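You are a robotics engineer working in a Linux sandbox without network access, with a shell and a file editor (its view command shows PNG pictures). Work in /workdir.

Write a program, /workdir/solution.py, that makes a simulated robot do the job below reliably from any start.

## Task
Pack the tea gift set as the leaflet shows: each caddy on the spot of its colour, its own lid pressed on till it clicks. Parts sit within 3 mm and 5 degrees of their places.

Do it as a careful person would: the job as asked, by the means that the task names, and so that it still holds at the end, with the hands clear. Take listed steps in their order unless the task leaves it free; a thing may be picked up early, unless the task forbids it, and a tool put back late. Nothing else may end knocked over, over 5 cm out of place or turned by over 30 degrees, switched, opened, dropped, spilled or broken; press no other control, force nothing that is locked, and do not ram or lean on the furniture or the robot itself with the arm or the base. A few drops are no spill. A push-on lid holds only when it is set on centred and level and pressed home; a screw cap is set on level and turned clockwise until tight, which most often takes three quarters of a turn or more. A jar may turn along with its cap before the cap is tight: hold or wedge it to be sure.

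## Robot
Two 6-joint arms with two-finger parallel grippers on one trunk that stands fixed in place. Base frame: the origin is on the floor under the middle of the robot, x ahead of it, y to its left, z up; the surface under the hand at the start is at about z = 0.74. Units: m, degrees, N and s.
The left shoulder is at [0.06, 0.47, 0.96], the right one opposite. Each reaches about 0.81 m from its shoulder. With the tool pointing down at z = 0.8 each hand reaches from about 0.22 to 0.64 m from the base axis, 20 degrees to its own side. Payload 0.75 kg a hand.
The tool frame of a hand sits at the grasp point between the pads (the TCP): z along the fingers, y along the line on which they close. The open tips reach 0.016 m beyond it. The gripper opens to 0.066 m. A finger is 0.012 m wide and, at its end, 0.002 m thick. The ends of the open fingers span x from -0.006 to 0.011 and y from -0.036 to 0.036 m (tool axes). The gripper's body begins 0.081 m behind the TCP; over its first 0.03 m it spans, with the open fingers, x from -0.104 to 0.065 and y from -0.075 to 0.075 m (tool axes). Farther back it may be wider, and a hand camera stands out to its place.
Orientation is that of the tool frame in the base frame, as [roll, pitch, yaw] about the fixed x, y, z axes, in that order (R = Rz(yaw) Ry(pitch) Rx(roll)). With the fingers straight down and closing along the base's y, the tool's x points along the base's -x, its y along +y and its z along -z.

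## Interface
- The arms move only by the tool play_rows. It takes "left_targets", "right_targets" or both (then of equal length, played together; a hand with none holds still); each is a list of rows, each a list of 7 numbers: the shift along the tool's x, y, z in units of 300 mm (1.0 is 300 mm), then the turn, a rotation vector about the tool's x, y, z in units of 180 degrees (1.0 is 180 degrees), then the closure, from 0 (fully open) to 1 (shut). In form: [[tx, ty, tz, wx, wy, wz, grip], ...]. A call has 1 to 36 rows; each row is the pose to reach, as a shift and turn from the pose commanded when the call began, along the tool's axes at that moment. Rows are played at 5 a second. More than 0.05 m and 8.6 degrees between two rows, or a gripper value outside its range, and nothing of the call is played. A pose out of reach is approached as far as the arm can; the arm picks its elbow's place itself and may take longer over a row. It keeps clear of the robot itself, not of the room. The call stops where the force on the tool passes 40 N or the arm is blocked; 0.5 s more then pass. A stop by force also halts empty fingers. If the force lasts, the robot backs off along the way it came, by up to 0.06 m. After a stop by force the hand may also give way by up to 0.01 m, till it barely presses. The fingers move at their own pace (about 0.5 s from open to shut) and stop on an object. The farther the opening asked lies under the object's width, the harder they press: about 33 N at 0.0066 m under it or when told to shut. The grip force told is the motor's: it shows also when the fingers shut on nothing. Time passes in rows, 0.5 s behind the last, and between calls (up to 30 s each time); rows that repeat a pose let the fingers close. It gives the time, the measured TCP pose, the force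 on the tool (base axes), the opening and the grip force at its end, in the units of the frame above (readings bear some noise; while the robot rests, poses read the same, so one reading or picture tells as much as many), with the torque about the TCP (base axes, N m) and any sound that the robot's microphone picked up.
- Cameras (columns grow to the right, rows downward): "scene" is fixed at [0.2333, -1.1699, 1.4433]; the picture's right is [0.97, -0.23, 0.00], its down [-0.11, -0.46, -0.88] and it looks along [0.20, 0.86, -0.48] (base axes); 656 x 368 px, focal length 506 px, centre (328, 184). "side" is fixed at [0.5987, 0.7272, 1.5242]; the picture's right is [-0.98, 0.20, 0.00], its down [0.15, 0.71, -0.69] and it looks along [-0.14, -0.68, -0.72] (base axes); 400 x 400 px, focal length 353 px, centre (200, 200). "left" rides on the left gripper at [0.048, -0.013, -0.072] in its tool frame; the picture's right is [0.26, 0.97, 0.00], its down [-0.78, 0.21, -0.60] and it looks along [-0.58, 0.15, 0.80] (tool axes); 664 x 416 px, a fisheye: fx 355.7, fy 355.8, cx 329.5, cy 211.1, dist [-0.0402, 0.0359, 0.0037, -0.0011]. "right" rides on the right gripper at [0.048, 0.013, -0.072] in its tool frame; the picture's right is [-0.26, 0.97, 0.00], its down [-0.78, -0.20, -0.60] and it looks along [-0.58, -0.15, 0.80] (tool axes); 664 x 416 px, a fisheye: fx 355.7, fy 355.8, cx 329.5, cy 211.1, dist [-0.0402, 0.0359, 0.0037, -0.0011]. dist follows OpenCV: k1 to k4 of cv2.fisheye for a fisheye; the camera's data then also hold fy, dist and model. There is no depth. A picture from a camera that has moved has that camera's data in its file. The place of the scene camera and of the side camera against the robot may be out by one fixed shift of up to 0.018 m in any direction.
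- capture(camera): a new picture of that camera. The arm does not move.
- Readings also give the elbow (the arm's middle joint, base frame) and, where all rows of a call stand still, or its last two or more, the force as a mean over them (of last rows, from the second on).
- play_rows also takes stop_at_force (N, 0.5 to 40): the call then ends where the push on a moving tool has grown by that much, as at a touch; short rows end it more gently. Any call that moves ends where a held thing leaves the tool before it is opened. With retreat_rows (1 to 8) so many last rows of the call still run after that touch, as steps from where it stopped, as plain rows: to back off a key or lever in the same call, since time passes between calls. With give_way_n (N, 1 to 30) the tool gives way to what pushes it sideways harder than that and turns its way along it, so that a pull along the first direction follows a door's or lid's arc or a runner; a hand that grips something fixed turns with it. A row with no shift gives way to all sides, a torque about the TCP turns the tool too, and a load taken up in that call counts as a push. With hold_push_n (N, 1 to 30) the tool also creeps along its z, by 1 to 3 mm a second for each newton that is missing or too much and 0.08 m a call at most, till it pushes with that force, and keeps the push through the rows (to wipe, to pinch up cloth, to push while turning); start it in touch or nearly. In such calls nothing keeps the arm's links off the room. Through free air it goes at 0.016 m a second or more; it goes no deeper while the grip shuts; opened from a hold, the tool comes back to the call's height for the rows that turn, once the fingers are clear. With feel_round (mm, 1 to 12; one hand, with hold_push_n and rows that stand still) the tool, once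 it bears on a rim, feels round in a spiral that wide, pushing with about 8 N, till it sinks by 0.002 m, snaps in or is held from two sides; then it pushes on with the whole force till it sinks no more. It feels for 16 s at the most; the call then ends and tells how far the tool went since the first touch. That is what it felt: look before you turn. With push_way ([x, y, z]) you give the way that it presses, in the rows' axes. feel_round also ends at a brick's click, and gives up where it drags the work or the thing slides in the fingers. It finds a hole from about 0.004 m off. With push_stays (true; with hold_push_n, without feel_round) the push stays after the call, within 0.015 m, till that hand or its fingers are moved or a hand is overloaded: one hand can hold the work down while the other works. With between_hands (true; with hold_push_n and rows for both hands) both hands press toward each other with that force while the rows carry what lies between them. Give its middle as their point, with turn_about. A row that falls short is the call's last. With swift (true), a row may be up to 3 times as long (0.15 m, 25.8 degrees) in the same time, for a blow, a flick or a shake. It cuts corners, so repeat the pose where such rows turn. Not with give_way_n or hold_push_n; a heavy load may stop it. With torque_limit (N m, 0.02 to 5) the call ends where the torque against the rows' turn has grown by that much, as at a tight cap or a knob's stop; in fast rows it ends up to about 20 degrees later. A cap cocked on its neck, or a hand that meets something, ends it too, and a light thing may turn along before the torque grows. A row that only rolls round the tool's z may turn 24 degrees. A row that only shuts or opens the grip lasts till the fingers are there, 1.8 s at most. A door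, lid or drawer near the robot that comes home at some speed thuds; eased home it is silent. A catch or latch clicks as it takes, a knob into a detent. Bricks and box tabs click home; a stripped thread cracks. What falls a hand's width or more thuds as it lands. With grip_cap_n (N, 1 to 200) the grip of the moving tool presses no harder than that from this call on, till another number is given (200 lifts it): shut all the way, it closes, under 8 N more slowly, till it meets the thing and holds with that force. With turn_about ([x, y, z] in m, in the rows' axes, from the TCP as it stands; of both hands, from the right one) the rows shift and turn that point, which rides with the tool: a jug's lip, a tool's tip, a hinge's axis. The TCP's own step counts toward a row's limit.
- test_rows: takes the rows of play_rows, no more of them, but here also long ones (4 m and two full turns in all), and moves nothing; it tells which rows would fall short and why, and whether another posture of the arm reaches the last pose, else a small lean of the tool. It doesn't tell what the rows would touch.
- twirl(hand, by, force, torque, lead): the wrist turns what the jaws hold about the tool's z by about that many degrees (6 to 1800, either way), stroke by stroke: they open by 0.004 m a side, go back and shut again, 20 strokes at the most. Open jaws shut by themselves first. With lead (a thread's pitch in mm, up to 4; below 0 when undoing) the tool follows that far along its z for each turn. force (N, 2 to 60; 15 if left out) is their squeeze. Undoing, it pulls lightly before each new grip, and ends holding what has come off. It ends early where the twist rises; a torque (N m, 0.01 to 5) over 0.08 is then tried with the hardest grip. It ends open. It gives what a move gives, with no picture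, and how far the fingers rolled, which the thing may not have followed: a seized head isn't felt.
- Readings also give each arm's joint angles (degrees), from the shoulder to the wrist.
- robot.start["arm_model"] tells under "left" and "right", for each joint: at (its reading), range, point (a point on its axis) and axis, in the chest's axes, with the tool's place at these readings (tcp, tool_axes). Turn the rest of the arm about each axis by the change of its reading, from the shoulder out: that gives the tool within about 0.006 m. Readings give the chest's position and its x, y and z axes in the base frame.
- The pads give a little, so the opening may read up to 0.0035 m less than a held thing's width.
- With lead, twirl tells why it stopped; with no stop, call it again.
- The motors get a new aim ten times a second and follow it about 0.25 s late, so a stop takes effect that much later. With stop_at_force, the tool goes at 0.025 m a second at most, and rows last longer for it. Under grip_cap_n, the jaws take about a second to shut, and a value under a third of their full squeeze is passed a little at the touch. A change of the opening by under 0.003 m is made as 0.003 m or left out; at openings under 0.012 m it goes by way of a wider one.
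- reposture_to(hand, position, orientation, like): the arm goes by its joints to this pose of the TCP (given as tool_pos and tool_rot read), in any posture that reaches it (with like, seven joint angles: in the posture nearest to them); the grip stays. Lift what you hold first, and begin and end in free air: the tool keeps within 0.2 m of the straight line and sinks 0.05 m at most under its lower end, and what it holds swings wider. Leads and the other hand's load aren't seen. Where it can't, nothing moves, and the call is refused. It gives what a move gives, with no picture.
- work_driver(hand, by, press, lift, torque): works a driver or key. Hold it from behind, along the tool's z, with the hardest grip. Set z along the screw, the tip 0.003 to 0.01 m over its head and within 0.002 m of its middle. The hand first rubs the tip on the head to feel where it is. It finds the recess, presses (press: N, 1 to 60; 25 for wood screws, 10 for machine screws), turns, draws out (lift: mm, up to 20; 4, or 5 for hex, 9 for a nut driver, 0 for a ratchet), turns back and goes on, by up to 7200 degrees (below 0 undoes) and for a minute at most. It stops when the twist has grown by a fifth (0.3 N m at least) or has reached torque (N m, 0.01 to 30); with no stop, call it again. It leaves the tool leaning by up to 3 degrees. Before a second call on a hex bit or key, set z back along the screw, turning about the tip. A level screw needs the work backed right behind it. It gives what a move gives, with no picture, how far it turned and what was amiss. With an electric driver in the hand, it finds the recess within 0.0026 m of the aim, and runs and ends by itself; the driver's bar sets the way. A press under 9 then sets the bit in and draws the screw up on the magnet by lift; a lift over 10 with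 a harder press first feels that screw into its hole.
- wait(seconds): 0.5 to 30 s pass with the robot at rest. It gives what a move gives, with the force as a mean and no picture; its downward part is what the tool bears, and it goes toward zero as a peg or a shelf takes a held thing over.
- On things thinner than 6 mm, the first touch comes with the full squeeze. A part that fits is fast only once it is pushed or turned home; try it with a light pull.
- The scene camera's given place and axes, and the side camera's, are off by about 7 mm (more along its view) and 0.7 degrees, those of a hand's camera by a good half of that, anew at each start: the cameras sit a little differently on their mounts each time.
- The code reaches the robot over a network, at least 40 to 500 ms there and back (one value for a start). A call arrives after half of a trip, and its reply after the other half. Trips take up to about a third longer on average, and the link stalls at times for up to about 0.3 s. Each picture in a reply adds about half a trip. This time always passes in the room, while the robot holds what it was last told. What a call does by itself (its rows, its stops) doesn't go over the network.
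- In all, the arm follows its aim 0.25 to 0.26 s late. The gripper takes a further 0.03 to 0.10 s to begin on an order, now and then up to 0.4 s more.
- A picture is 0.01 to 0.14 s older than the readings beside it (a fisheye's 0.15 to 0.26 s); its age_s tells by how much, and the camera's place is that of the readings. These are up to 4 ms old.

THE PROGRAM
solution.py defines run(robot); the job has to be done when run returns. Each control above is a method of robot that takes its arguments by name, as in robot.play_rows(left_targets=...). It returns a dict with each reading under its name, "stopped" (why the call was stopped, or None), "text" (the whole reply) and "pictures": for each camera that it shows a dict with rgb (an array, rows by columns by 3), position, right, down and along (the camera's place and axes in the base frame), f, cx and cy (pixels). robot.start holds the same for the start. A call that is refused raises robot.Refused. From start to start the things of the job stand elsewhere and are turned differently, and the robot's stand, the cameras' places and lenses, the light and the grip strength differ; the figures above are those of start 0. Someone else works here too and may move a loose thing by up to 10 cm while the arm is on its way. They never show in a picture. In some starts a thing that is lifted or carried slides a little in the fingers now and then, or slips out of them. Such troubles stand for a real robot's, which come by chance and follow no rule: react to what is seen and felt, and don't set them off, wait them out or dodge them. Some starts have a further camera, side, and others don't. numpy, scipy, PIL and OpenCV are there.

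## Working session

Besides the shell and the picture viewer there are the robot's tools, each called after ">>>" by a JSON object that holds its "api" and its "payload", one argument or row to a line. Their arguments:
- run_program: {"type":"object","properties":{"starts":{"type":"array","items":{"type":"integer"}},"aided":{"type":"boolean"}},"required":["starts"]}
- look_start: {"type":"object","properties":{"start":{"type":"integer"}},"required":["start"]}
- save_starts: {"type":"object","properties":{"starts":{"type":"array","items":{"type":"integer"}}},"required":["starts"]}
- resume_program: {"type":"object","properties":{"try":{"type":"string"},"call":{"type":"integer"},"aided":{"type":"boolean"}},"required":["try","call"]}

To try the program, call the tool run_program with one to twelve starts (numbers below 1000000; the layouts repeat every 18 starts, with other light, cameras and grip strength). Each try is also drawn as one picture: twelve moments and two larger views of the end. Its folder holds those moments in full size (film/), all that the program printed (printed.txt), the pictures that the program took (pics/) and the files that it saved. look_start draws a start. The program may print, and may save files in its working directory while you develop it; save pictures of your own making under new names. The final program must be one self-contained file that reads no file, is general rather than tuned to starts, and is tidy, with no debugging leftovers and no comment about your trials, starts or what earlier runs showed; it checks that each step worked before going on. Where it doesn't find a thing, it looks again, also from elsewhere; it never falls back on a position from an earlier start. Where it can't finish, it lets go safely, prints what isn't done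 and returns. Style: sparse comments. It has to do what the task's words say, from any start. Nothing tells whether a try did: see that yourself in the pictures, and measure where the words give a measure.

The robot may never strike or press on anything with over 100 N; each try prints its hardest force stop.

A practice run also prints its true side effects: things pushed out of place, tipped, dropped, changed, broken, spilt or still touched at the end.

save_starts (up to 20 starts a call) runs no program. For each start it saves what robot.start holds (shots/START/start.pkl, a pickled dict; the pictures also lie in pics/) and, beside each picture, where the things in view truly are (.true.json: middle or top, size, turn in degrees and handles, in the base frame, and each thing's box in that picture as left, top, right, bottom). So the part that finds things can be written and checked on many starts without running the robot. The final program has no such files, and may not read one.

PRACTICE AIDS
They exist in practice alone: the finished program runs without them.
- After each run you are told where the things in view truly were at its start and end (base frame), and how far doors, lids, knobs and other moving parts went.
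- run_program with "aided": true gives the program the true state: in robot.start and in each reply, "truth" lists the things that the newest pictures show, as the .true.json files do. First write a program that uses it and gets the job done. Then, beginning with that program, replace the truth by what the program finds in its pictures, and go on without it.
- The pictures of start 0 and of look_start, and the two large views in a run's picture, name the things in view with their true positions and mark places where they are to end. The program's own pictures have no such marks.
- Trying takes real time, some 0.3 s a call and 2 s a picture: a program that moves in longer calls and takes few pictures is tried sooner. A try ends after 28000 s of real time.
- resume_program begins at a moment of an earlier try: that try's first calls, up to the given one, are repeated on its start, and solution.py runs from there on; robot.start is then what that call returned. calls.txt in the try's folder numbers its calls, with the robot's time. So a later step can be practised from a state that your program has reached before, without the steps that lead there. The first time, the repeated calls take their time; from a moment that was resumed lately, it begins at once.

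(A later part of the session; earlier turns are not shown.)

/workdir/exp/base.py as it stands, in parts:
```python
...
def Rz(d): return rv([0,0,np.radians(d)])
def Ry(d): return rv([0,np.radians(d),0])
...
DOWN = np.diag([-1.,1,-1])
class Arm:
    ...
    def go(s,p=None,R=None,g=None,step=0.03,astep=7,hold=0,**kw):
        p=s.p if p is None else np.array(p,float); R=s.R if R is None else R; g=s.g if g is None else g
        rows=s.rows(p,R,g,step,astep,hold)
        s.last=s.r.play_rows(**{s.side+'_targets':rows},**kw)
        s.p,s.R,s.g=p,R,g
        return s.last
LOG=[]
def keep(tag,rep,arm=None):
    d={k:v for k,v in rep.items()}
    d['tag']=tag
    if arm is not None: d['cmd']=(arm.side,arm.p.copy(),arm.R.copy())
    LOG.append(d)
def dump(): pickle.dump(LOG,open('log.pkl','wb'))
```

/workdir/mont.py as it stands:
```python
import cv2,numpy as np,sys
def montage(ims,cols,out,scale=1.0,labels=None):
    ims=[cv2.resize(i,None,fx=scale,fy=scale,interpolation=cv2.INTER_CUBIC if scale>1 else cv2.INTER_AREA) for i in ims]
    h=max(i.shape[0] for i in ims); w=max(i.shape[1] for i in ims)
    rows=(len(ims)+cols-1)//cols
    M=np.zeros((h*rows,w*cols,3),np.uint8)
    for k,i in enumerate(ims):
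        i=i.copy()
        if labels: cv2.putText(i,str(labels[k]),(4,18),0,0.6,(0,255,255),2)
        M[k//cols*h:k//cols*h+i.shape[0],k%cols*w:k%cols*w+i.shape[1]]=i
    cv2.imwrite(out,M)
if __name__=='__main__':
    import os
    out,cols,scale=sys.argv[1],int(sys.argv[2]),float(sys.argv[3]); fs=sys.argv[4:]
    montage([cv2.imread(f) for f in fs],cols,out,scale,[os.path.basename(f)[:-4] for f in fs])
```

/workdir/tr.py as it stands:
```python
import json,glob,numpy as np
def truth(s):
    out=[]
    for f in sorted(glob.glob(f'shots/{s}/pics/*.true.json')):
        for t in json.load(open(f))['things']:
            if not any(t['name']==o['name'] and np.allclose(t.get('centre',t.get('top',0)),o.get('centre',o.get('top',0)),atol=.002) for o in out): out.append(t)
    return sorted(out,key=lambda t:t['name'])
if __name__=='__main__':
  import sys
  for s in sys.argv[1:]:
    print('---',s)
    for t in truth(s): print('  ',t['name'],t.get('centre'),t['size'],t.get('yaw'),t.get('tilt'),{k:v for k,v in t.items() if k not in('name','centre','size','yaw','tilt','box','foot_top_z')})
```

View /workdir/v/a.png

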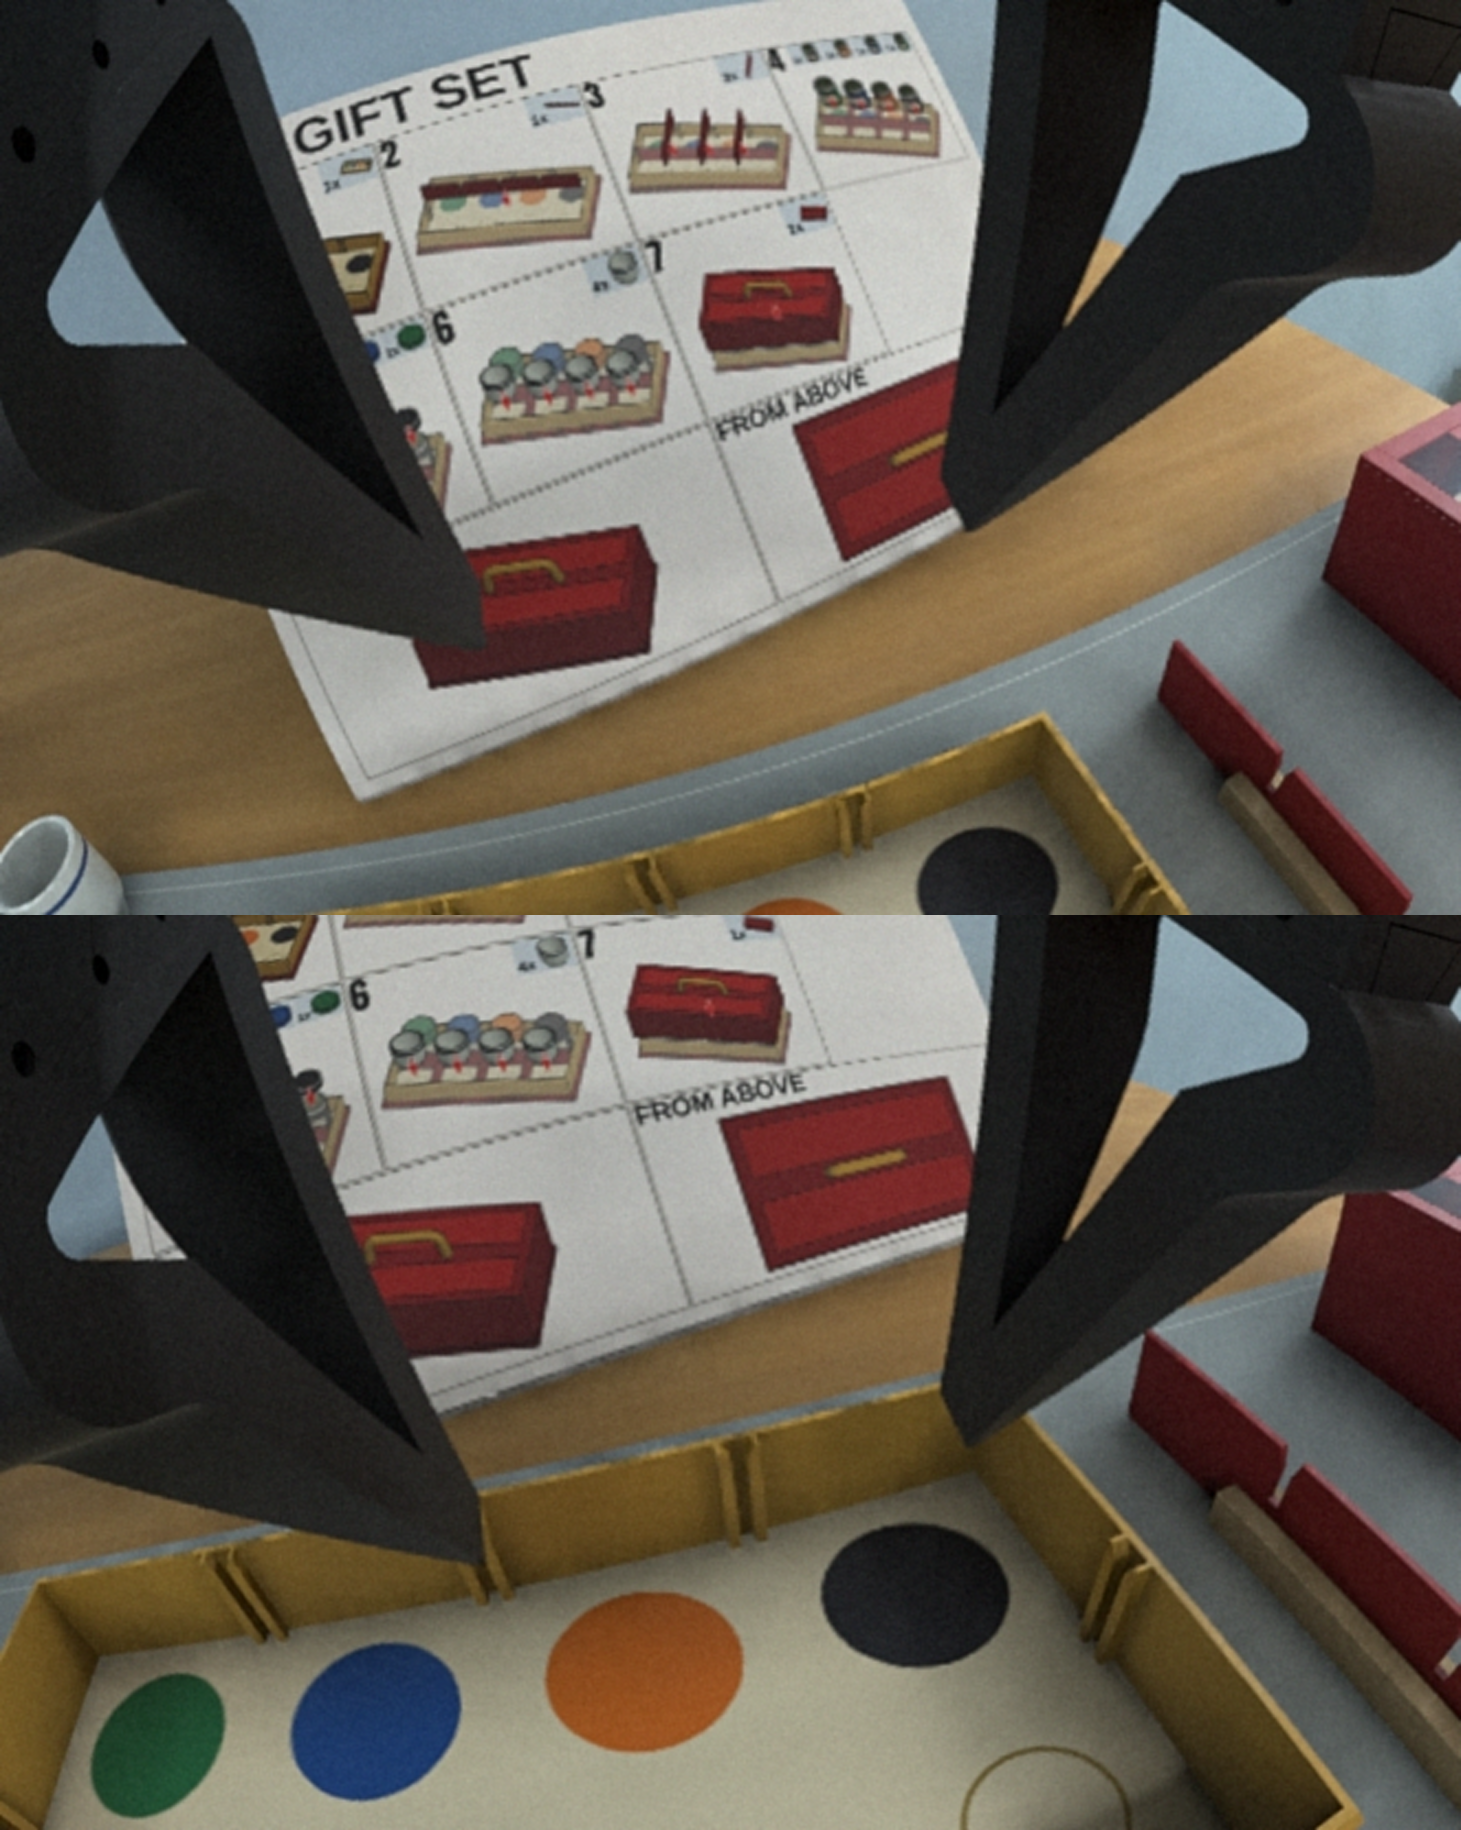

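View /workdir/v/b.png

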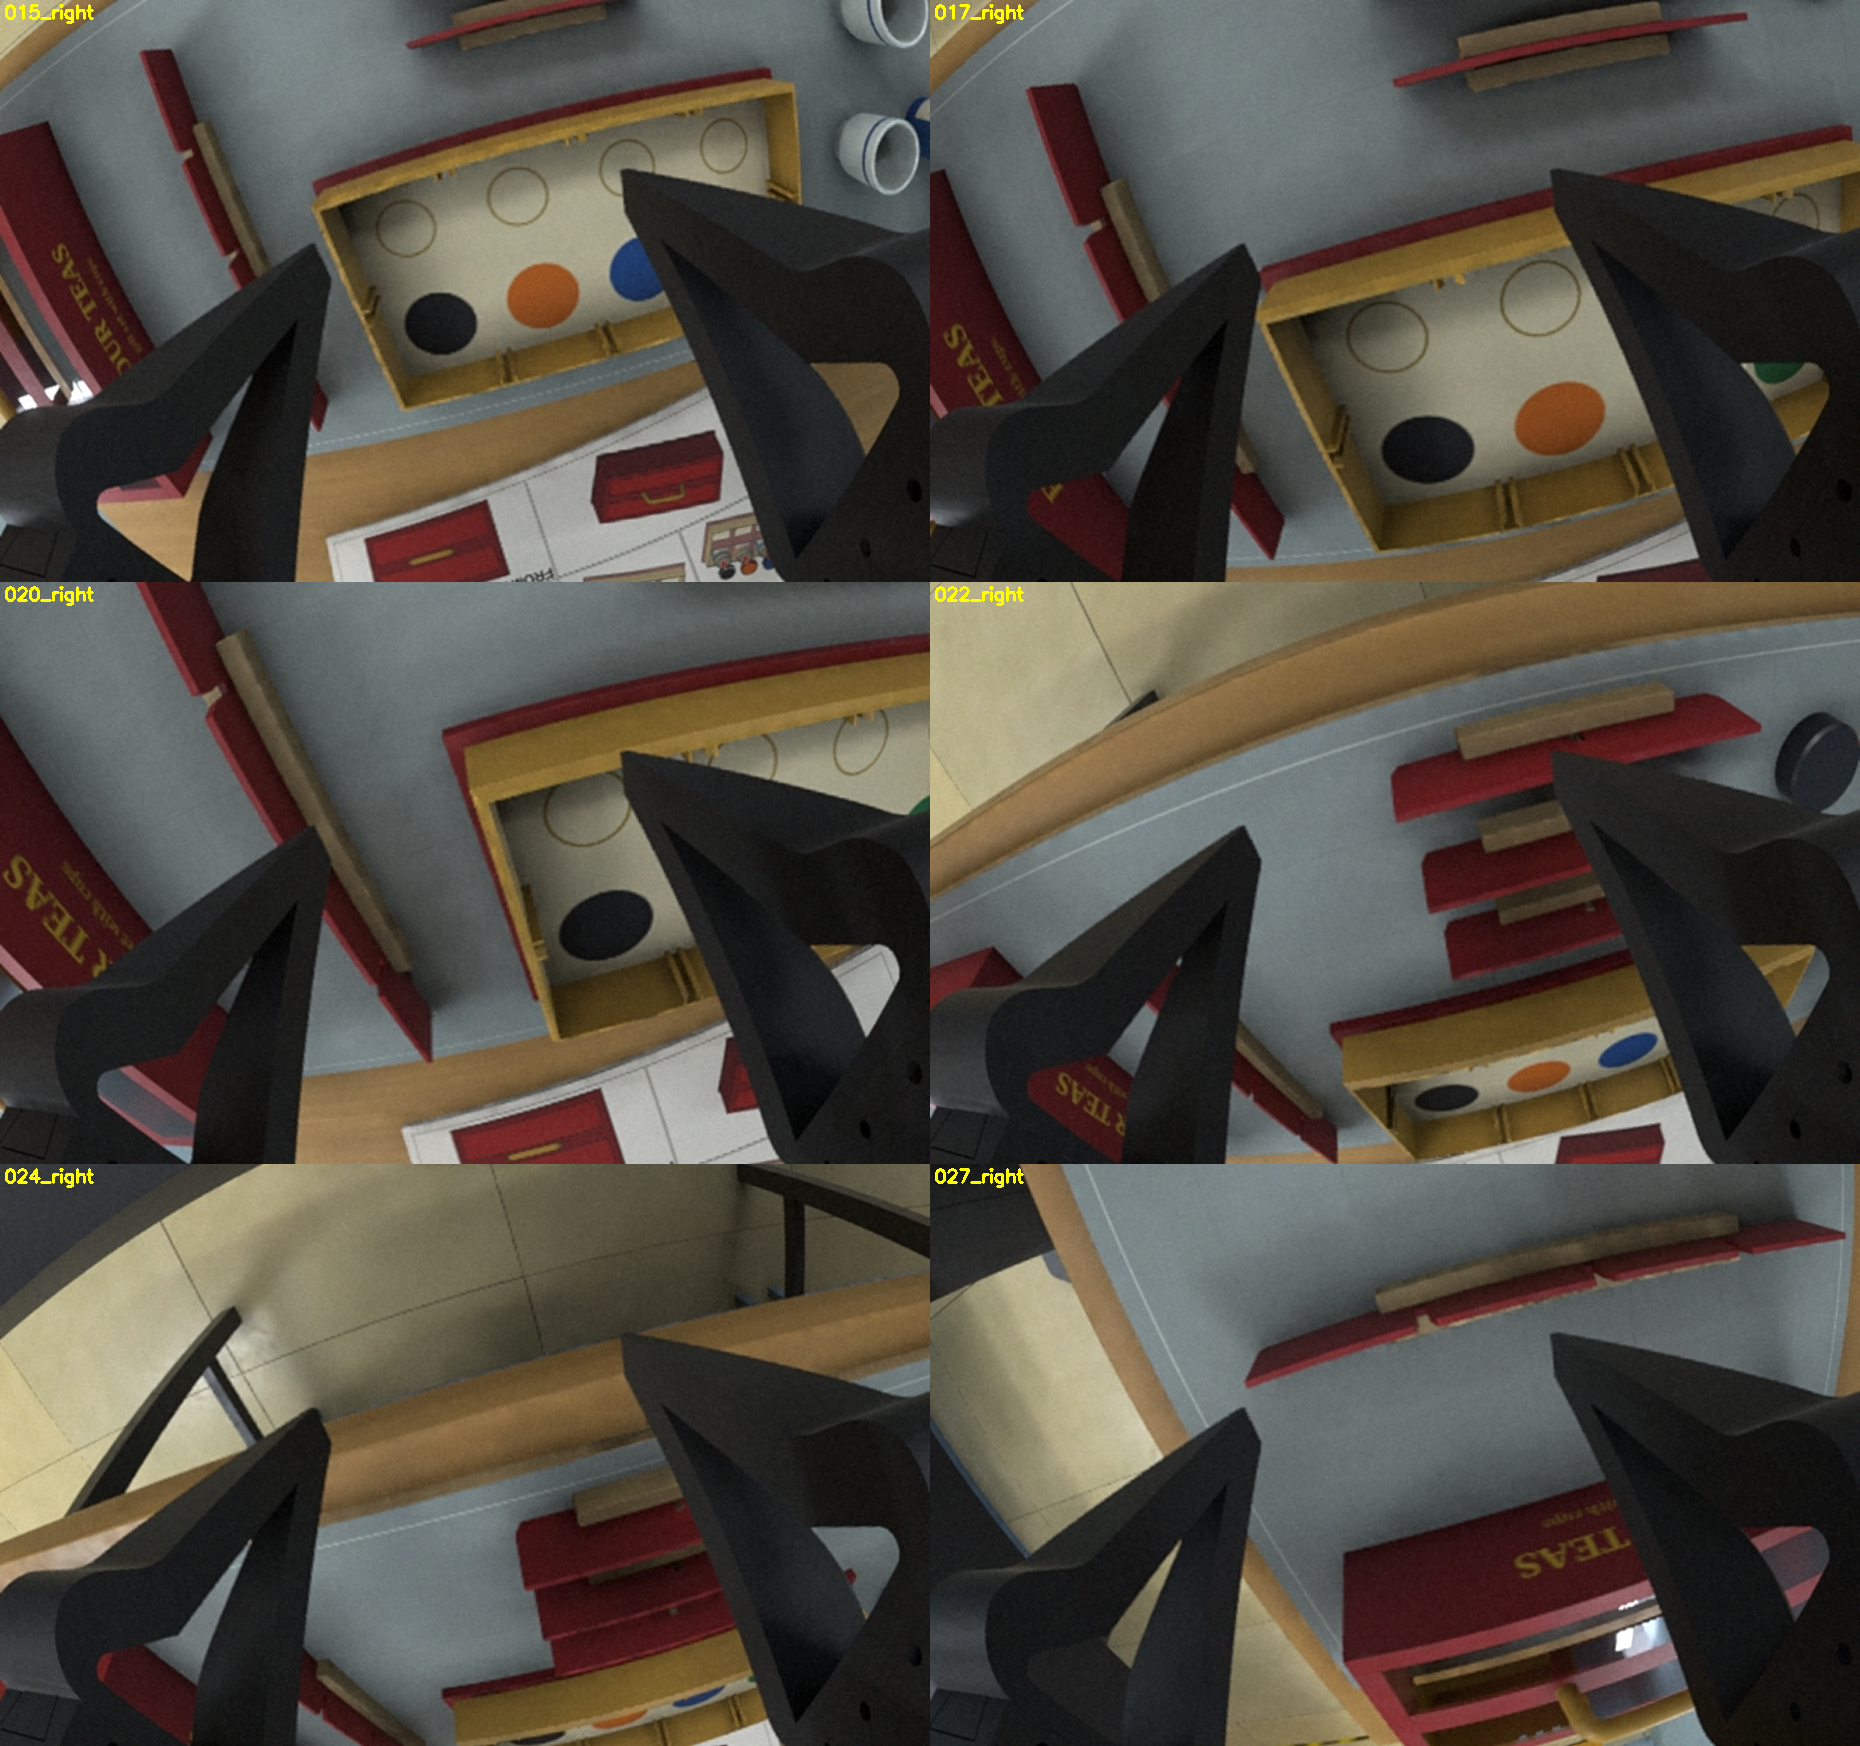

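```bash
cd /workdir; python3 - <<'E'
import pickle,numpy as np,cv2
from scipy.spatial.transform import Rotation as Rot
from mont import montage
np.set_printoptions(precision=4,suppress=True,linewidth=200)
ims=[]
for s in range(18):
    d=pickle.load(open(f'shots/{s}/start.pkl','rb'))
    for side in ('left',):
        p=d['pictures'][side]; R=Rot.from_euler('xyz',d[side+'_tool_rot'],degrees=True).as_matrix(); t=np.array(d[side+'_tool_pos'])
        print(s,side,R.T@(p['position']-t),R.T@p['right'],R.T@p['along'],p['rgb'].shape,p['f'],p['fy'],p['cx'],p['cy'],p['dist'],p['age_s'])
        ims.append(p['rgb'][:,:,::-1])
montage(ims[:12],3,'v/a.png',0.9,list(range(18)))
E
```

```text
0 left [ 0.0483 -0.0123 -0.0712] [ 0.2564  0.9666 -0.0009] [-0.5766  0.1537  0.8024] (416, 664, 3) 355.7 355.8 329.5 211.1 [-0.0402  0.0359  0.0037 -0.0011] 0.155
1 left [ 0.0479 -0.0127 -0.0716] [ 0.2561  0.9666 -0.0001] [-0.5771  0.153   0.8022] (416, 664, 3) 355.7 355.8 329.5 211.1 [-0.0402  0.0359  0.0037 -0.0011] 0.228
2 left [ 0.048  -0.013  -0.0716] [0.2558 0.9668 0.0005] [-0.5768  0.1522  0.8027] (416, 664, 3) 355.7 355.8 329.5 211.1 [-0.0402  0.0359  0.0037 -0.0011] 0.178
3 left [ 0.0483 -0.013  -0.0717] [0.257  0.9665 0.0017] [-0.5758  0.1517  0.8034] (416, 664, 3) 355.7 355.8 329.5 211.1 [-0.0402  0.0359  0.0037 -0.0011] 0.215
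4 left [ 0.0486 -0.0129 -0.0717] [0.2535 0.9674 0.0005] [-0.5767  0.1507  0.8031] (416, 664, 3) 355.7 355.8 329.5 211.1 [-0.0402  0.0359  0.0037 -0.0011] 0.235
5 left [ 0.0479 -0.0131 -0.0713] [0.2563 0.9666 0.0008] [-0.5761  0.1521  0.803 ] (416, 664, 3) 355.7 355.8 329.5 211.1 [-0.0402  0.0359  0.0037 -0.0011] 0.175
6 left [ 0.0482 -0.0127 -0.0717] [ 0.2563  0.9666 -0.0003] [-0.5771  0.1532  0.8022] (416, 664, 3) 355.7 355.8 329.5 211.1 [-0.0402  0.0359  0.0037 -0.0011] 0.202
7 left [ 0.0482 -0.0128 -0.0718] [ 0.2544  0.9671 -0.0011] [-0.5772  0.1528  0.8022] (416, 664, 3) 355.7 355.8 329.5 211.1 [-0.0402  0.0359  0.0037 -0.0011] 0.173
8 left [ 0.0484 -0.0129 -0.0715] [0.2557 0.9668 0.0016] [-0.5763  0.1511  0.8032] (416, 664, 3) 355.7 355.8 329.5 211.1 [-0.0402  0.0359  0.0037 -0.0011] 0.203
9 left [ 0.0484 -0.0127 -0.0714] [ 0.257   0.9664 -0.0019] [-0.5759  0.1548  0.8027] (416, 664, 3) 355.7 355.8 329.5 211.1 [-0.0402  0.0359  0.0037 -0.0011] 0.2
10 left [ 0.0481 -0.0127 -0.0714] [ 0.2547  0.967  -0.0006] [-0.5758  0.1522  0.8034] (416, 664, 3) 355.7 355.8 329.5 211.1 [-0.0402  0.0359  0.0037 -0.0011] 0.236
11 left [ 0.0483 -0.0125 -0.0715] [ 0.2569  0.9665 -0.0014] [-0.5769  0.1545  0.802 ] (416, 664, 3) 355.7 355.8 329.5 211.1 [-0.0402  0.0359  0.0037 -0.0011] 0.23
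12 left [ 0.0486 -0.0124 -0.0719] [0.2562 0.9666 0.001 ] [-0.5773  0.1523  0.8022] (416, 664, 3) 355.7 355.8 329.5 211.1 [-0.0402  0.0359  0.0037 -0.0011] 0.179
13 left [ 0.0484 -0.0128 -0.0716] [ 0.2545  0.967  -0.0002] [-0.5771  0.152   0.8023] (416, 664, 3) 355.7 355.8 329.5 211.1 [-0.0402  0.0359  0.0037 -0.0011] 0.164
14 left [ 0.0483 -0.0125 -0.0716] [0.2562 0.9667 0.0014] [-0.5772  0.1518  0.8024] (416, 664, 3) 355.7 355.8 329.5 211.1 [-0.0402  0.0359  0.0037 -0.0011] 0.191
15 left [ 0.0479 -0.0126 -0.0715] [0.2546 0.967  0.0017] [-0.5761  0.1503  0.8034] (416, 664, 3) 355.7 355.8 329.5 211.1 [-0.0402  0.0359  0.0037 -0.0011] 0.198
16 left [ 0.0485 -0.013  -0.0716] [ 0.2573  0.9664 -0.    ] [-0.5767  0.1536  0.8024] (416, 664, 3) 355.7 355.8 329.5 211.1 [-0.0402  0.0359  0.0037 -0.0011] 0.21
17 left [ 0.0481 -0.0132 -0.0713] [0.2572 0.9663 0.0021] [-0.5767  0.1519  0.8026] (416, 664, 3) 355.7 355.8 329.5 211.1 [-0.0402  0.0359  0.0037 -0.0011] 0.202
```

View /workdir/v/a.png

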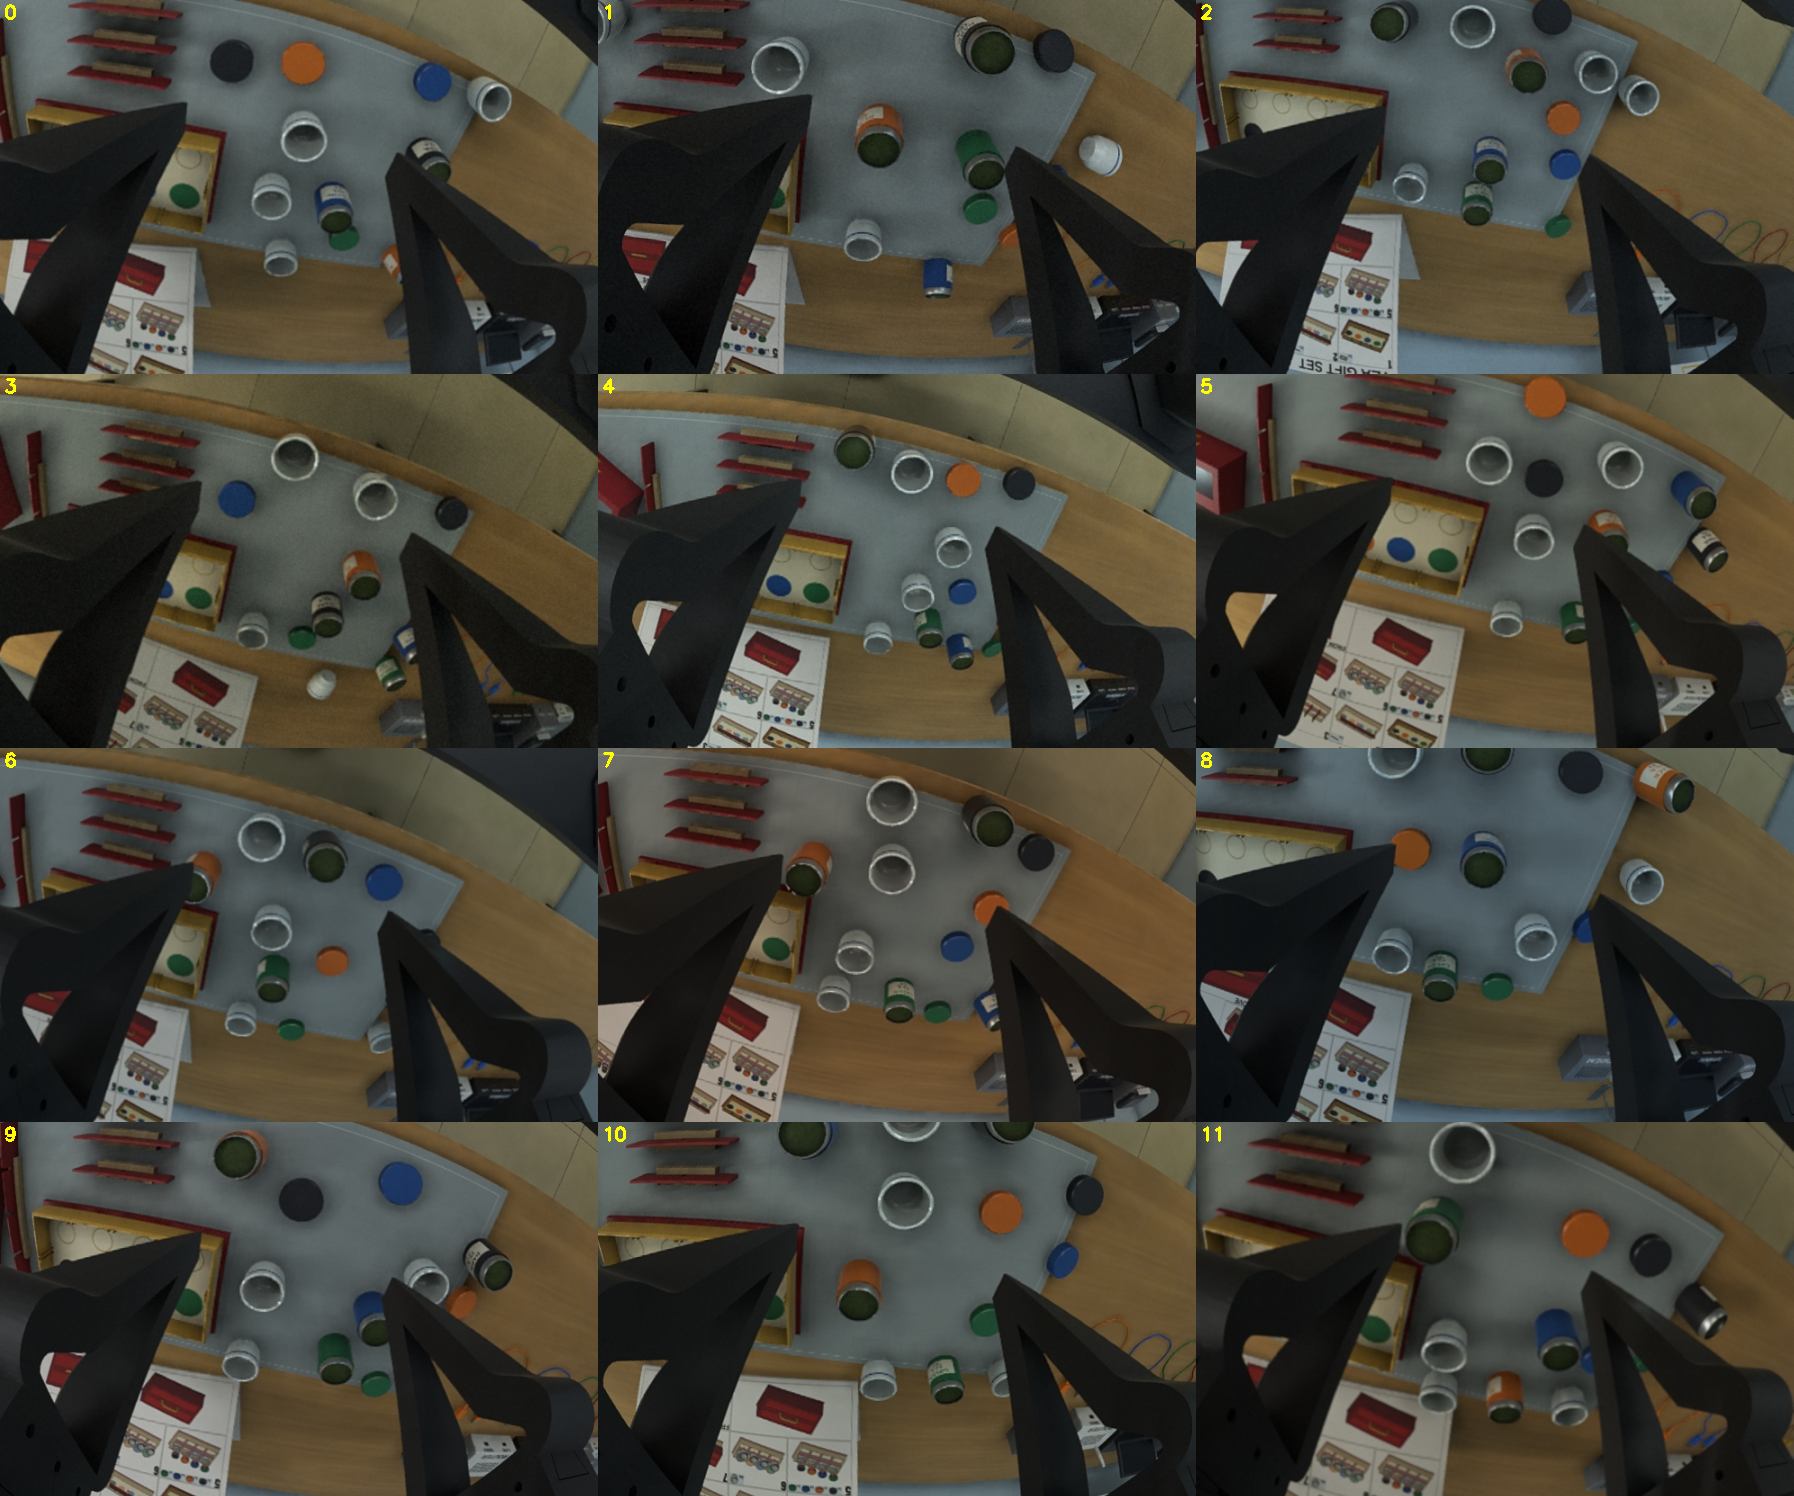

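```bash
cd /workdir
cat >> exp/base.py <<'E'

SH={'left':np.array([0.06,0.47,0.96]),'right':np.array([0.06,-0.47,0.96])}
def tool(az,lean,roll=0): return Rz(az)@Ry(-lean)@DOWN@Rz(roll)
def wristdist(side,p,R): return np.linalg.norm(np.array(p)-0.2*R[:,2]-SH[side])
def azto(side,p): return np.degrees(np.arctan2(p[1]-SH[side][1],p[0]-SH[side][0]))
CAM={'left':np.array([0.0483,-0.0127,-0.0716]),'right':np.array([0.0483,0.0127,-0.0716])}
def aim(side,target,dist,az,lean,roll=0,off=22):
    R=tool(az,lean,roll); a=np.radians(off)
    d=R@np.array([-np.sin(a),0,np.cos(a)])
    return np.array(target)-dist*d-R@CAM[side],R
E
cat > exp/e2.py <<'E'
def run(robot):
    A={'left':Arm(robot,'left'),'right':Arm(robot,'right')}
    keep('start',robot.start)
    rng=np.random.default_rng(5)
    ld=[t for t in robot.start['truth'] if t['name']=='long divider'][0]['centre']
    tray=np.array([ld[0]+0.04,ld[1]+0.2,0.76])
    park={'left':[0.3,0.45,1.0],'right':[0.3,-0.45,1.0]}
    t0=time.time()
    A['right'].go(park['right'],tool(0,0))
    for side in ('left','right'):
        a=A[side]; n=0
        while n<24:
            tg=tray+rng.uniform(-1,1,3)*[0.02,0.06,0]
            az=azto(side,tg)+rng.uniform(-60,60); lean=rng.uniform(-15,40)
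            p,R=aim(side,tg,rng.uniform(0.14,0.3),az,lean,rng.uniform(-20,20),rng.uniform(15,30))
            low=min((p+R@np.array(c))[2] for c in [(0,0.04,0.016),(0,-0.04,0.016),(0.07,0.08,-0.08),(0.07,-0.08,-0.08),(-0.11,0.05,-0.08),(-0.11,-0.05,-0.08)])
            if wristdist(side,p,R)>0.595 or low<0.835 or p[0]>0.58: continue
            a.go(p,R,0.,step=0.04,astep=8,hold=4)
            r=robot.capture(camera=side); keep('tray',r,a); LOG[-1]['read']=a.last; n+=1
        print(side,time.time()-t0)
        p=np.array([0.42,0.3 if side=='left' else -0.13,0.86]) if side=='left' else np.array([0.36,-0.2,0.9])
        a.go(p+[0,0,0.05],tool(0,0),0.,hold=2)
        for g in (0,0.25,0.5,0.75,1.0):
            a.go(g=g,hold=4)
            r=robot.capture(camera=side); keep('finger',r,a); LOG[-1]['read']=a.last
        a.go(g=0.,hold=2)
        if side=='left':
            for name in ('blue tea caddy','tea cup','blue caddy lid'):
                c=[t for t in robot.start['truth'] if t['name']==name][0]['centre']
                for lean,dist in ((0,0.16),(25,0.17),(45,0.22)):
                    p,R=aim(side,c,dist,azto(side,c),lean,0,28)
                    low=min((p+R@np.array(c_))[2] for c_ in [(0,0.04,0.016),(0,-0.04,0.016),(0.07,0.08,-0.08),(0.07,-0.08,-0.08)])
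                    p[2]+=max(0,0.832-low)
                    if wristdist(side,p,R)>0.6: continue
                    a.go(p,R,0.,hold=4)
                    r=robot.capture(camera=side); keep(name,r,a); LOG[-1]['read']=a.last
        a.go(a.p+[-0.03,0,0.05]); a.go(park[side],tool(0,0))
    print(time.time()-t0)
    dump()
E
cat exp/base.py exp/e2.py > solution.py
```

```text
(no output)
```

>>> {"api": "run_program", "payload": {
  "starts": [0,1,7,17],
  "aided": true
}}

```text
start 0: the program ran to its end; ended at 218 s after 141 calls; force stops 0; side effects: none; picture: runs/003_start0/film.png
truly, at the start (base frame, m): long divider middle [0.485, -0.22, 0.765], turned 0.0 degrees; short divider middle [0.33, -0.02, 0.765], turned -90.0 degrees; short divider middle [0.37, -0.02, 0.765], turned -90.0 degrees; short divider middle [0.41, -0.02, 0.765], turned -90.0 degrees; green tea caddy middle [0.518, 0.427, 0.778], turned -141.0 degrees; tea cup middle [0.639, 0.237, 0.773], turned 40.0 degrees; blue tea caddy middle [0.525, 0.28, 0.778], turned -90.0 degrees; tea cup middle [0.525, 0.195, 0.773], turned -90.0 degrees; orange tea caddy middle [0.619, 0.444, 0.775], turned 30.0 degrees; tea cup middle [0.431, 0.208, 0.773], turned 61.0 degrees; black tea caddy middle [0.423, 0.378, 0.778], turned -74.0 degrees; tea cup middle [0.31, 0.414, 0.773], turned 24.0 degrees; case cover middle [0.487, -0.41, 0.803], turned -1.0 degrees; green caddy lid middle [0.597, 0.329, 0.756], turned 73.0 degrees; blue caddy lid middle [0.325, 0.342, 0.756], turned -86.0 degrees; orange caddy lid middle [0.355, 0.186, 0.756], turned -81.0 degrees
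truly, at the end (base frame, m): long divider middle [0.485, -0.22, 0.765], turned 0.0 degrees; short divider middle [0.33, -0.02, 0.765], turned -90.0 degrees; short divider middle [0.37, -0.02, 0.765], turned -90.0 degrees; short divider middle [0.41, -0.02, 0.765], turned -90.0 degrees; green tea caddy middle [0.518, 0.427, 0.778], turned -141.0 degrees; tea cup middle [0.639, 0.237, 0.773], turned 40.0 degrees; blue tea caddy middle [0.525, 0.28, 0.778], turned -90.0 degrees; tea cup middle [0.525, 0.195, 0.773], turned -90.0 degrees; orange tea caddy middle [0.619, 0.444, 0.775], turned 30.0 degrees; tea cup middle [0.431, 0.208, 0.773], turned 61.0 degrees; black tea caddy middle [0.423, 0.378, 0.778], turned -74.0 degrees; tea cup middle [0.31, 0.414, 0.773], turned 24.0 degrees; case cover middle [0.487, -0.41, 0.803], turned -1.0 degrees; green caddy lid middle [0.597, 0.329, 0.756], turned 73.0 degrees; blue caddy lid middle [0.325, 0.342, 0.756], turned -86.0 degrees; orange caddy lid middle [0.355, 0.186, 0.756], turned -81.0 degrees
left 73.74140763282776
right 173.41401076316833
187.9287919998169

start 1: the program ran to its end; ended at 244 s after 139 calls; force stops 0; side effects: none; picture: runs/003_start1/film.png
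truly, at the start (base frame, m): long divider middle [0.485, -0.27, 0.765], turned 0.0 degrees; short divider middle [0.33, -0.07, 0.765], turned -90.0 degrees; short divider middle [0.37, -0.07, 0.765], turned -90.0 degrees; short divider middle [0.41, -0.07, 0.765], turned -90.0 degrees; green tea caddy middle [0.445, 0.267, 0.778], turned 146.0 degrees; tea cup middle [0.603, 0.164, 0.773], turned 12.0 degrees; blue tea caddy middle [0.679, 0.299, 0.775], turned -165.0 degrees; tea cup middle [0.399, 0.438, 0.763], turned -15.0 degrees; orange tea caddy middle [0.441, 0.151, 0.778], turned -26.0 degrees; tea cup middle [0.381, 0.043, 0.773], turned 75.0 degrees; black tea caddy middle [0.321, 0.222, 0.778], turned -15.0 degrees; tea cup middle [0.345, -0.186, 0.773], turned 54.0 degrees; case cover middle [0.518, -0.457, 0.803], turned 172.0 degrees; green caddy lid middle [0.534, 0.313, 0.756], turned -122.0 degrees; blue caddy lid middle [0.466, 0.4, 0.752], turned -1.0 degrees; orange caddy lid middle [0.579, 0.395, 0.753], turned 111.0 degrees
truly, at the end (base frame, m): long divider middle [0.485, -0.27, 0.765], turned 0.0 degrees; short divider middle [0.33, -0.07, 0.765], turned -90.0 degrees; short divider middle [0.37, -0.07, 0.765], turned -90.0 degrees; short divider middle [0.41, -0.07, 0.765], turned -90.0 degrees; green tea caddy middle [0.445, 0.267, 0.778], turned 146.0 degrees; tea cup middle [0.603, 0.164, 0.773], turned 12.0 degrees; blue tea caddy middle [0.679, 0.299, 0.775], turned -165.0 degrees; tea cup middle [0.399, 0.438, 0.763], turned -15.0 degrees; orange tea caddy middle [0.441, 0.151, 0.778], turned -26.0 degrees; tea cup middle [0.381, 0.043, 0.773], turned 75.0 degrees; black tea caddy middle [0.321, 0.222, 0.778], turned -15.0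 degrees; tea cup middle [0.345, -0.186, 0.773], turned 54.0 degrees; case cover middle [0.518, -0.457, 0.803], turned 172.0 degrees; green caddy lid middle [0.534, 0.313, 0.756], turned -122.0 degrees; blue caddy lid middle [0.466, 0.4, 0.752], turned -1.0 degrees; orange caddy lid middle [0.579, 0.395, 0.753], turned 111.0 degrees
left 77.86088156700134
right 184.00704836845398
199.91261911392212

start 7: the program ran to its end; ended at 188 s after 141 calls; force stops 0; side effects: none; picture: runs/003_start7/film.png
truly, at the start (base frame, m): long divider middle [0.535, -0.32, 0.765], turned 0.0 degrees; short divider middle [0.38, -0.12, 0.765], turned -90.0 degrees; short divider middle [0.42, -0.12, 0.765], turned -90.0 degrees; short divider middle [0.46, -0.12, 0.765], turned -90.0 degrees; green tea caddy middle [0.655, 0.18, 0.778], turned -90.0 degrees; tea cup middle [0.667, 0.08, 0.773], turned 178.0 degrees; blue tea caddy middle [0.647, 0.344, 0.775], turned -85.0 degrees; tea cup middle [0.575, 0.095, 0.773], turned -90.0 degrees; orange tea caddy middle [0.469, 0.016, 0.778], turned 156.0 degrees; tea cup middle [0.443, 0.108, 0.773], turned -90.0 degrees; black tea caddy middle [0.357, 0.191, 0.778], turned 90.0 degrees; tea cup middle [0.366, 0.086, 0.773], turned -36.0 degrees; case cover middle [0.587, -0.532, 0.803], turned 113.0 degrees; green caddy lid middle [0.692, 0.262, 0.756], turned -159.0 degrees; blue caddy lid middle [0.546, 0.235, 0.756], turned 57.0 degrees; orange caddy lid middle [0.471, 0.254, 0.756], turned 7.0 degrees
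truly, at the end (base frame, m): long divider middle [0.535, -0.32, 0.765], turned 0.0 degrees; short divider middle [0.38, -0.12, 0.765], turned -90.0 degrees; short divider middle [0.42, -0.12, 0.765], turned -90.0 degrees; short divider middle [0.46, -0.12, 0.765], turned -90.0 degrees; green tea caddy middle [0.655, 0.18, 0.778], turned -90.0 degrees; tea cup middle [0.667, 0.08, 0.773], turned 178.0 degrees; blue tea caddy middle [0.647, 0.344, 0.775], turned -85.0 degrees; tea cup middle [0.573, 0.098, 0.773], turned -79.0 degrees; orange tea caddy middle [0.469, 0.016, 0.778], turned 156.0 degrees; tea cup middle [0.443, 0.108, 0.773], turned -90.0 degrees; black tea caddy middle [0.357, 0.191, 0.778], turned 90.0 degrees; tea cup middle [0.366, 0.086, 0.773], turned -36.0 degrees; case cover middle [0.587, -0.532, 0.803], turned 113.0 degrees; green caddy lid middle [0.692, 0.262, 0.756], turned -159.0 degrees; blue caddy lid middle [0.546, 0.235, 0.756], turned 58.0 degrees; orange caddy lid middle [0.471, 0.254, 0.756], turned 7.0 degrees
left 62.06152606010437
right 155.39287042617798
168.84148955345154

start 17: the program ran to its end; ended at 177 s after 139 calls; force stops 0; side effects: none; picture: runs/003_start17/film.png
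truly, at the start (base frame, m): long divider middle [0.535, -0.17, 0.765], turned 0.0 degrees; short divider middle [0.38, 0.03, 0.765], turned -90.0 degrees; short divider middle [0.42, 0.03, 0.765], turned -90.0 degrees; short divider middle [0.46, 0.03, 0.765], turned -90.0 degrees; green tea caddy middle [0.535, 0.245, 0.778], turned -109.0 degrees; tea cup middle [0.669, 0.286, 0.773], turned -15.0 degrees; blue tea caddy middle [0.575, 0.33, 0.778], turned -90.0 degrees; tea cup middle [0.368, 0.166, 0.773], turned 103.0 degrees; orange tea caddy middle [0.483, 0.323, 0.778], turned -162.0 degrees; tea cup middle [0.471, 0.532, 0.764], turned 179.0 degrees; black tea caddy middle [0.363, 0.356, 0.778], turned 161.0 degrees; tea cup middle [0.415, 0.245, 0.773], turned -90.0 degrees; case cover middle [0.507, -0.379, 0.803], turned -136.0 degrees; green caddy lid middle [0.594, 0.423, 0.756], turned 71.0 degrees; blue caddy lid middle [0.695, 0.487, 0.753], turned -35.0 degrees; orange caddy lid middle [0.506, 0.405, 0.756], turned 58.0 degrees
truly, at the end (base frame, m): long divider middle [0.535, -0.17, 0.765], turned 0.0 degrees; short divider middle [0.38, 0.03, 0.765], turned -90.0 degrees; short divider middle [0.42, 0.03, 0.765], turned -90.0 degrees; short divider middle [0.46, 0.03, 0.765], turned -90.0 degrees; green tea caddy middle [0.535, 0.245, 0.778], turned -109.0 degrees; tea cup middle [0.669, 0.286, 0.773], turned -15.0 degrees; blue tea caddy middle [0.575, 0.33, 0.778], turned -90.0 degrees; tea cup middle [0.368, 0.166, 0.773], turned 103.0 degrees; orange tea caddy middle [0.483, 0.323, 0.778], turned -162.0 degrees; tea cup middle [0.471, 0.532, 0.764], turned 179.0 degrees; black tea caddy middle [0.363, 0.356, 0.778], turned 161.0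 degrees; tea cup middle [0.415, 0.245, 0.773], turned -90.0 degrees; case cover middle [0.507, -0.379, 0.803], turned -136.0 degrees; green caddy lid middle [0.594, 0.423, 0.756], turned 71.0 degrees; blue caddy lid middle [0.695, 0.487, 0.753], turned -35.0 degrees; orange caddy lid middle [0.506, 0.405, 0.756], turned 58.0 degrees
left 67.14561676979065
right 148.36922454833984
161.23362708091736
```

```bash
cd /workdir; ls runs; tail -n 4 runs/00[3-6]*/printed.txt; ls -la --time-style=full-iso runs/*/log.pkl
```

```text
002_start0
003_start0
003_start1
003_start17
003_start7
==> runs/003_start0/printed.txt <==
left 73.74140763282776
right 173.41401076316833
187.9287919998169

==> runs/003_start1/printed.txt <==
left 77.86088156700134
right 184.00704836845398
199.91261911392212

==> runs/003_start17/printed.txt <==
left 67.14561676979065
right 148.36922454833984
161.23362708091736

==> runs/003_start7/printed.txt <==
left 62.06152606010437
right 155.39287042617798
168.84148955345154
-rw-r--r-- 1 agent agent 12017728 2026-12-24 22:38:15.594447620 +0000 runs/002_start0/log.pkl
-rw-r--r-- 1 agent agent 58045579 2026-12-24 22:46:47.166424646 +0000 runs/003_start0/log.pkl
-rw-r--r-- 1 agent agent 57210171 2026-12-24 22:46:56.438424229 +0000 runs/003_start1/log.pkl
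-rw-r--r-- 1 agent agent 57209560 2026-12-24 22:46:22.210425767 +0000 runs/003_start17/log.pkl
-rw-r--r-- 1 agent agent 58045765 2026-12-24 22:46:28.550425482 +0000 runs/003_start7/log.pkl
```

```bash
cd /workdir; df -h . | tail -1; python3 - <<'E'
import pickle,numpy as np,cv2
from mont import montage
L=pickle.load(open('runs/003_start0/log.pkl','rb'))
ims=[];lab=[]
for i,d in enumerate(L):
    if d['tag'] in('blue tea caddy','tea cup','blue caddy lid'):
        im=d['pictures']['left']['rgb'][:,:,::-1]; ims.append(cv2.rotate(im[40:280,220:460],cv2.ROTATE_180)); lab.append(i)
montage(ims,3,'v/a.png',2.6,lab)
ims=[list(d['pictures'].values())[0]['rgb'][:,:,::-1] for d in L if d['tag']=='finger']
ims=[(255*(i/255.)**0.6).astype(np.uint8) for i in ims]
montage([ims[k] for k in (0,2,4,5,7,9)],3,'v/b.png',1)
print([ (d['read']['left_width'],d['read']['right_width']) for d in L if d['tag']=='finger'])
E
```

```text
/dev/vda        252G  1.8G   80G   3% /
[(0.066, 0.066), (0.0499, 0.066), (0.0329, 0.066), (0.0161, 0.066), (0.0, 0.066), (0.066, 0.066), (0.066, 0.0499), (0.066, 0.0329), (0.066, 0.0161), (0.066, 0.0)]
```

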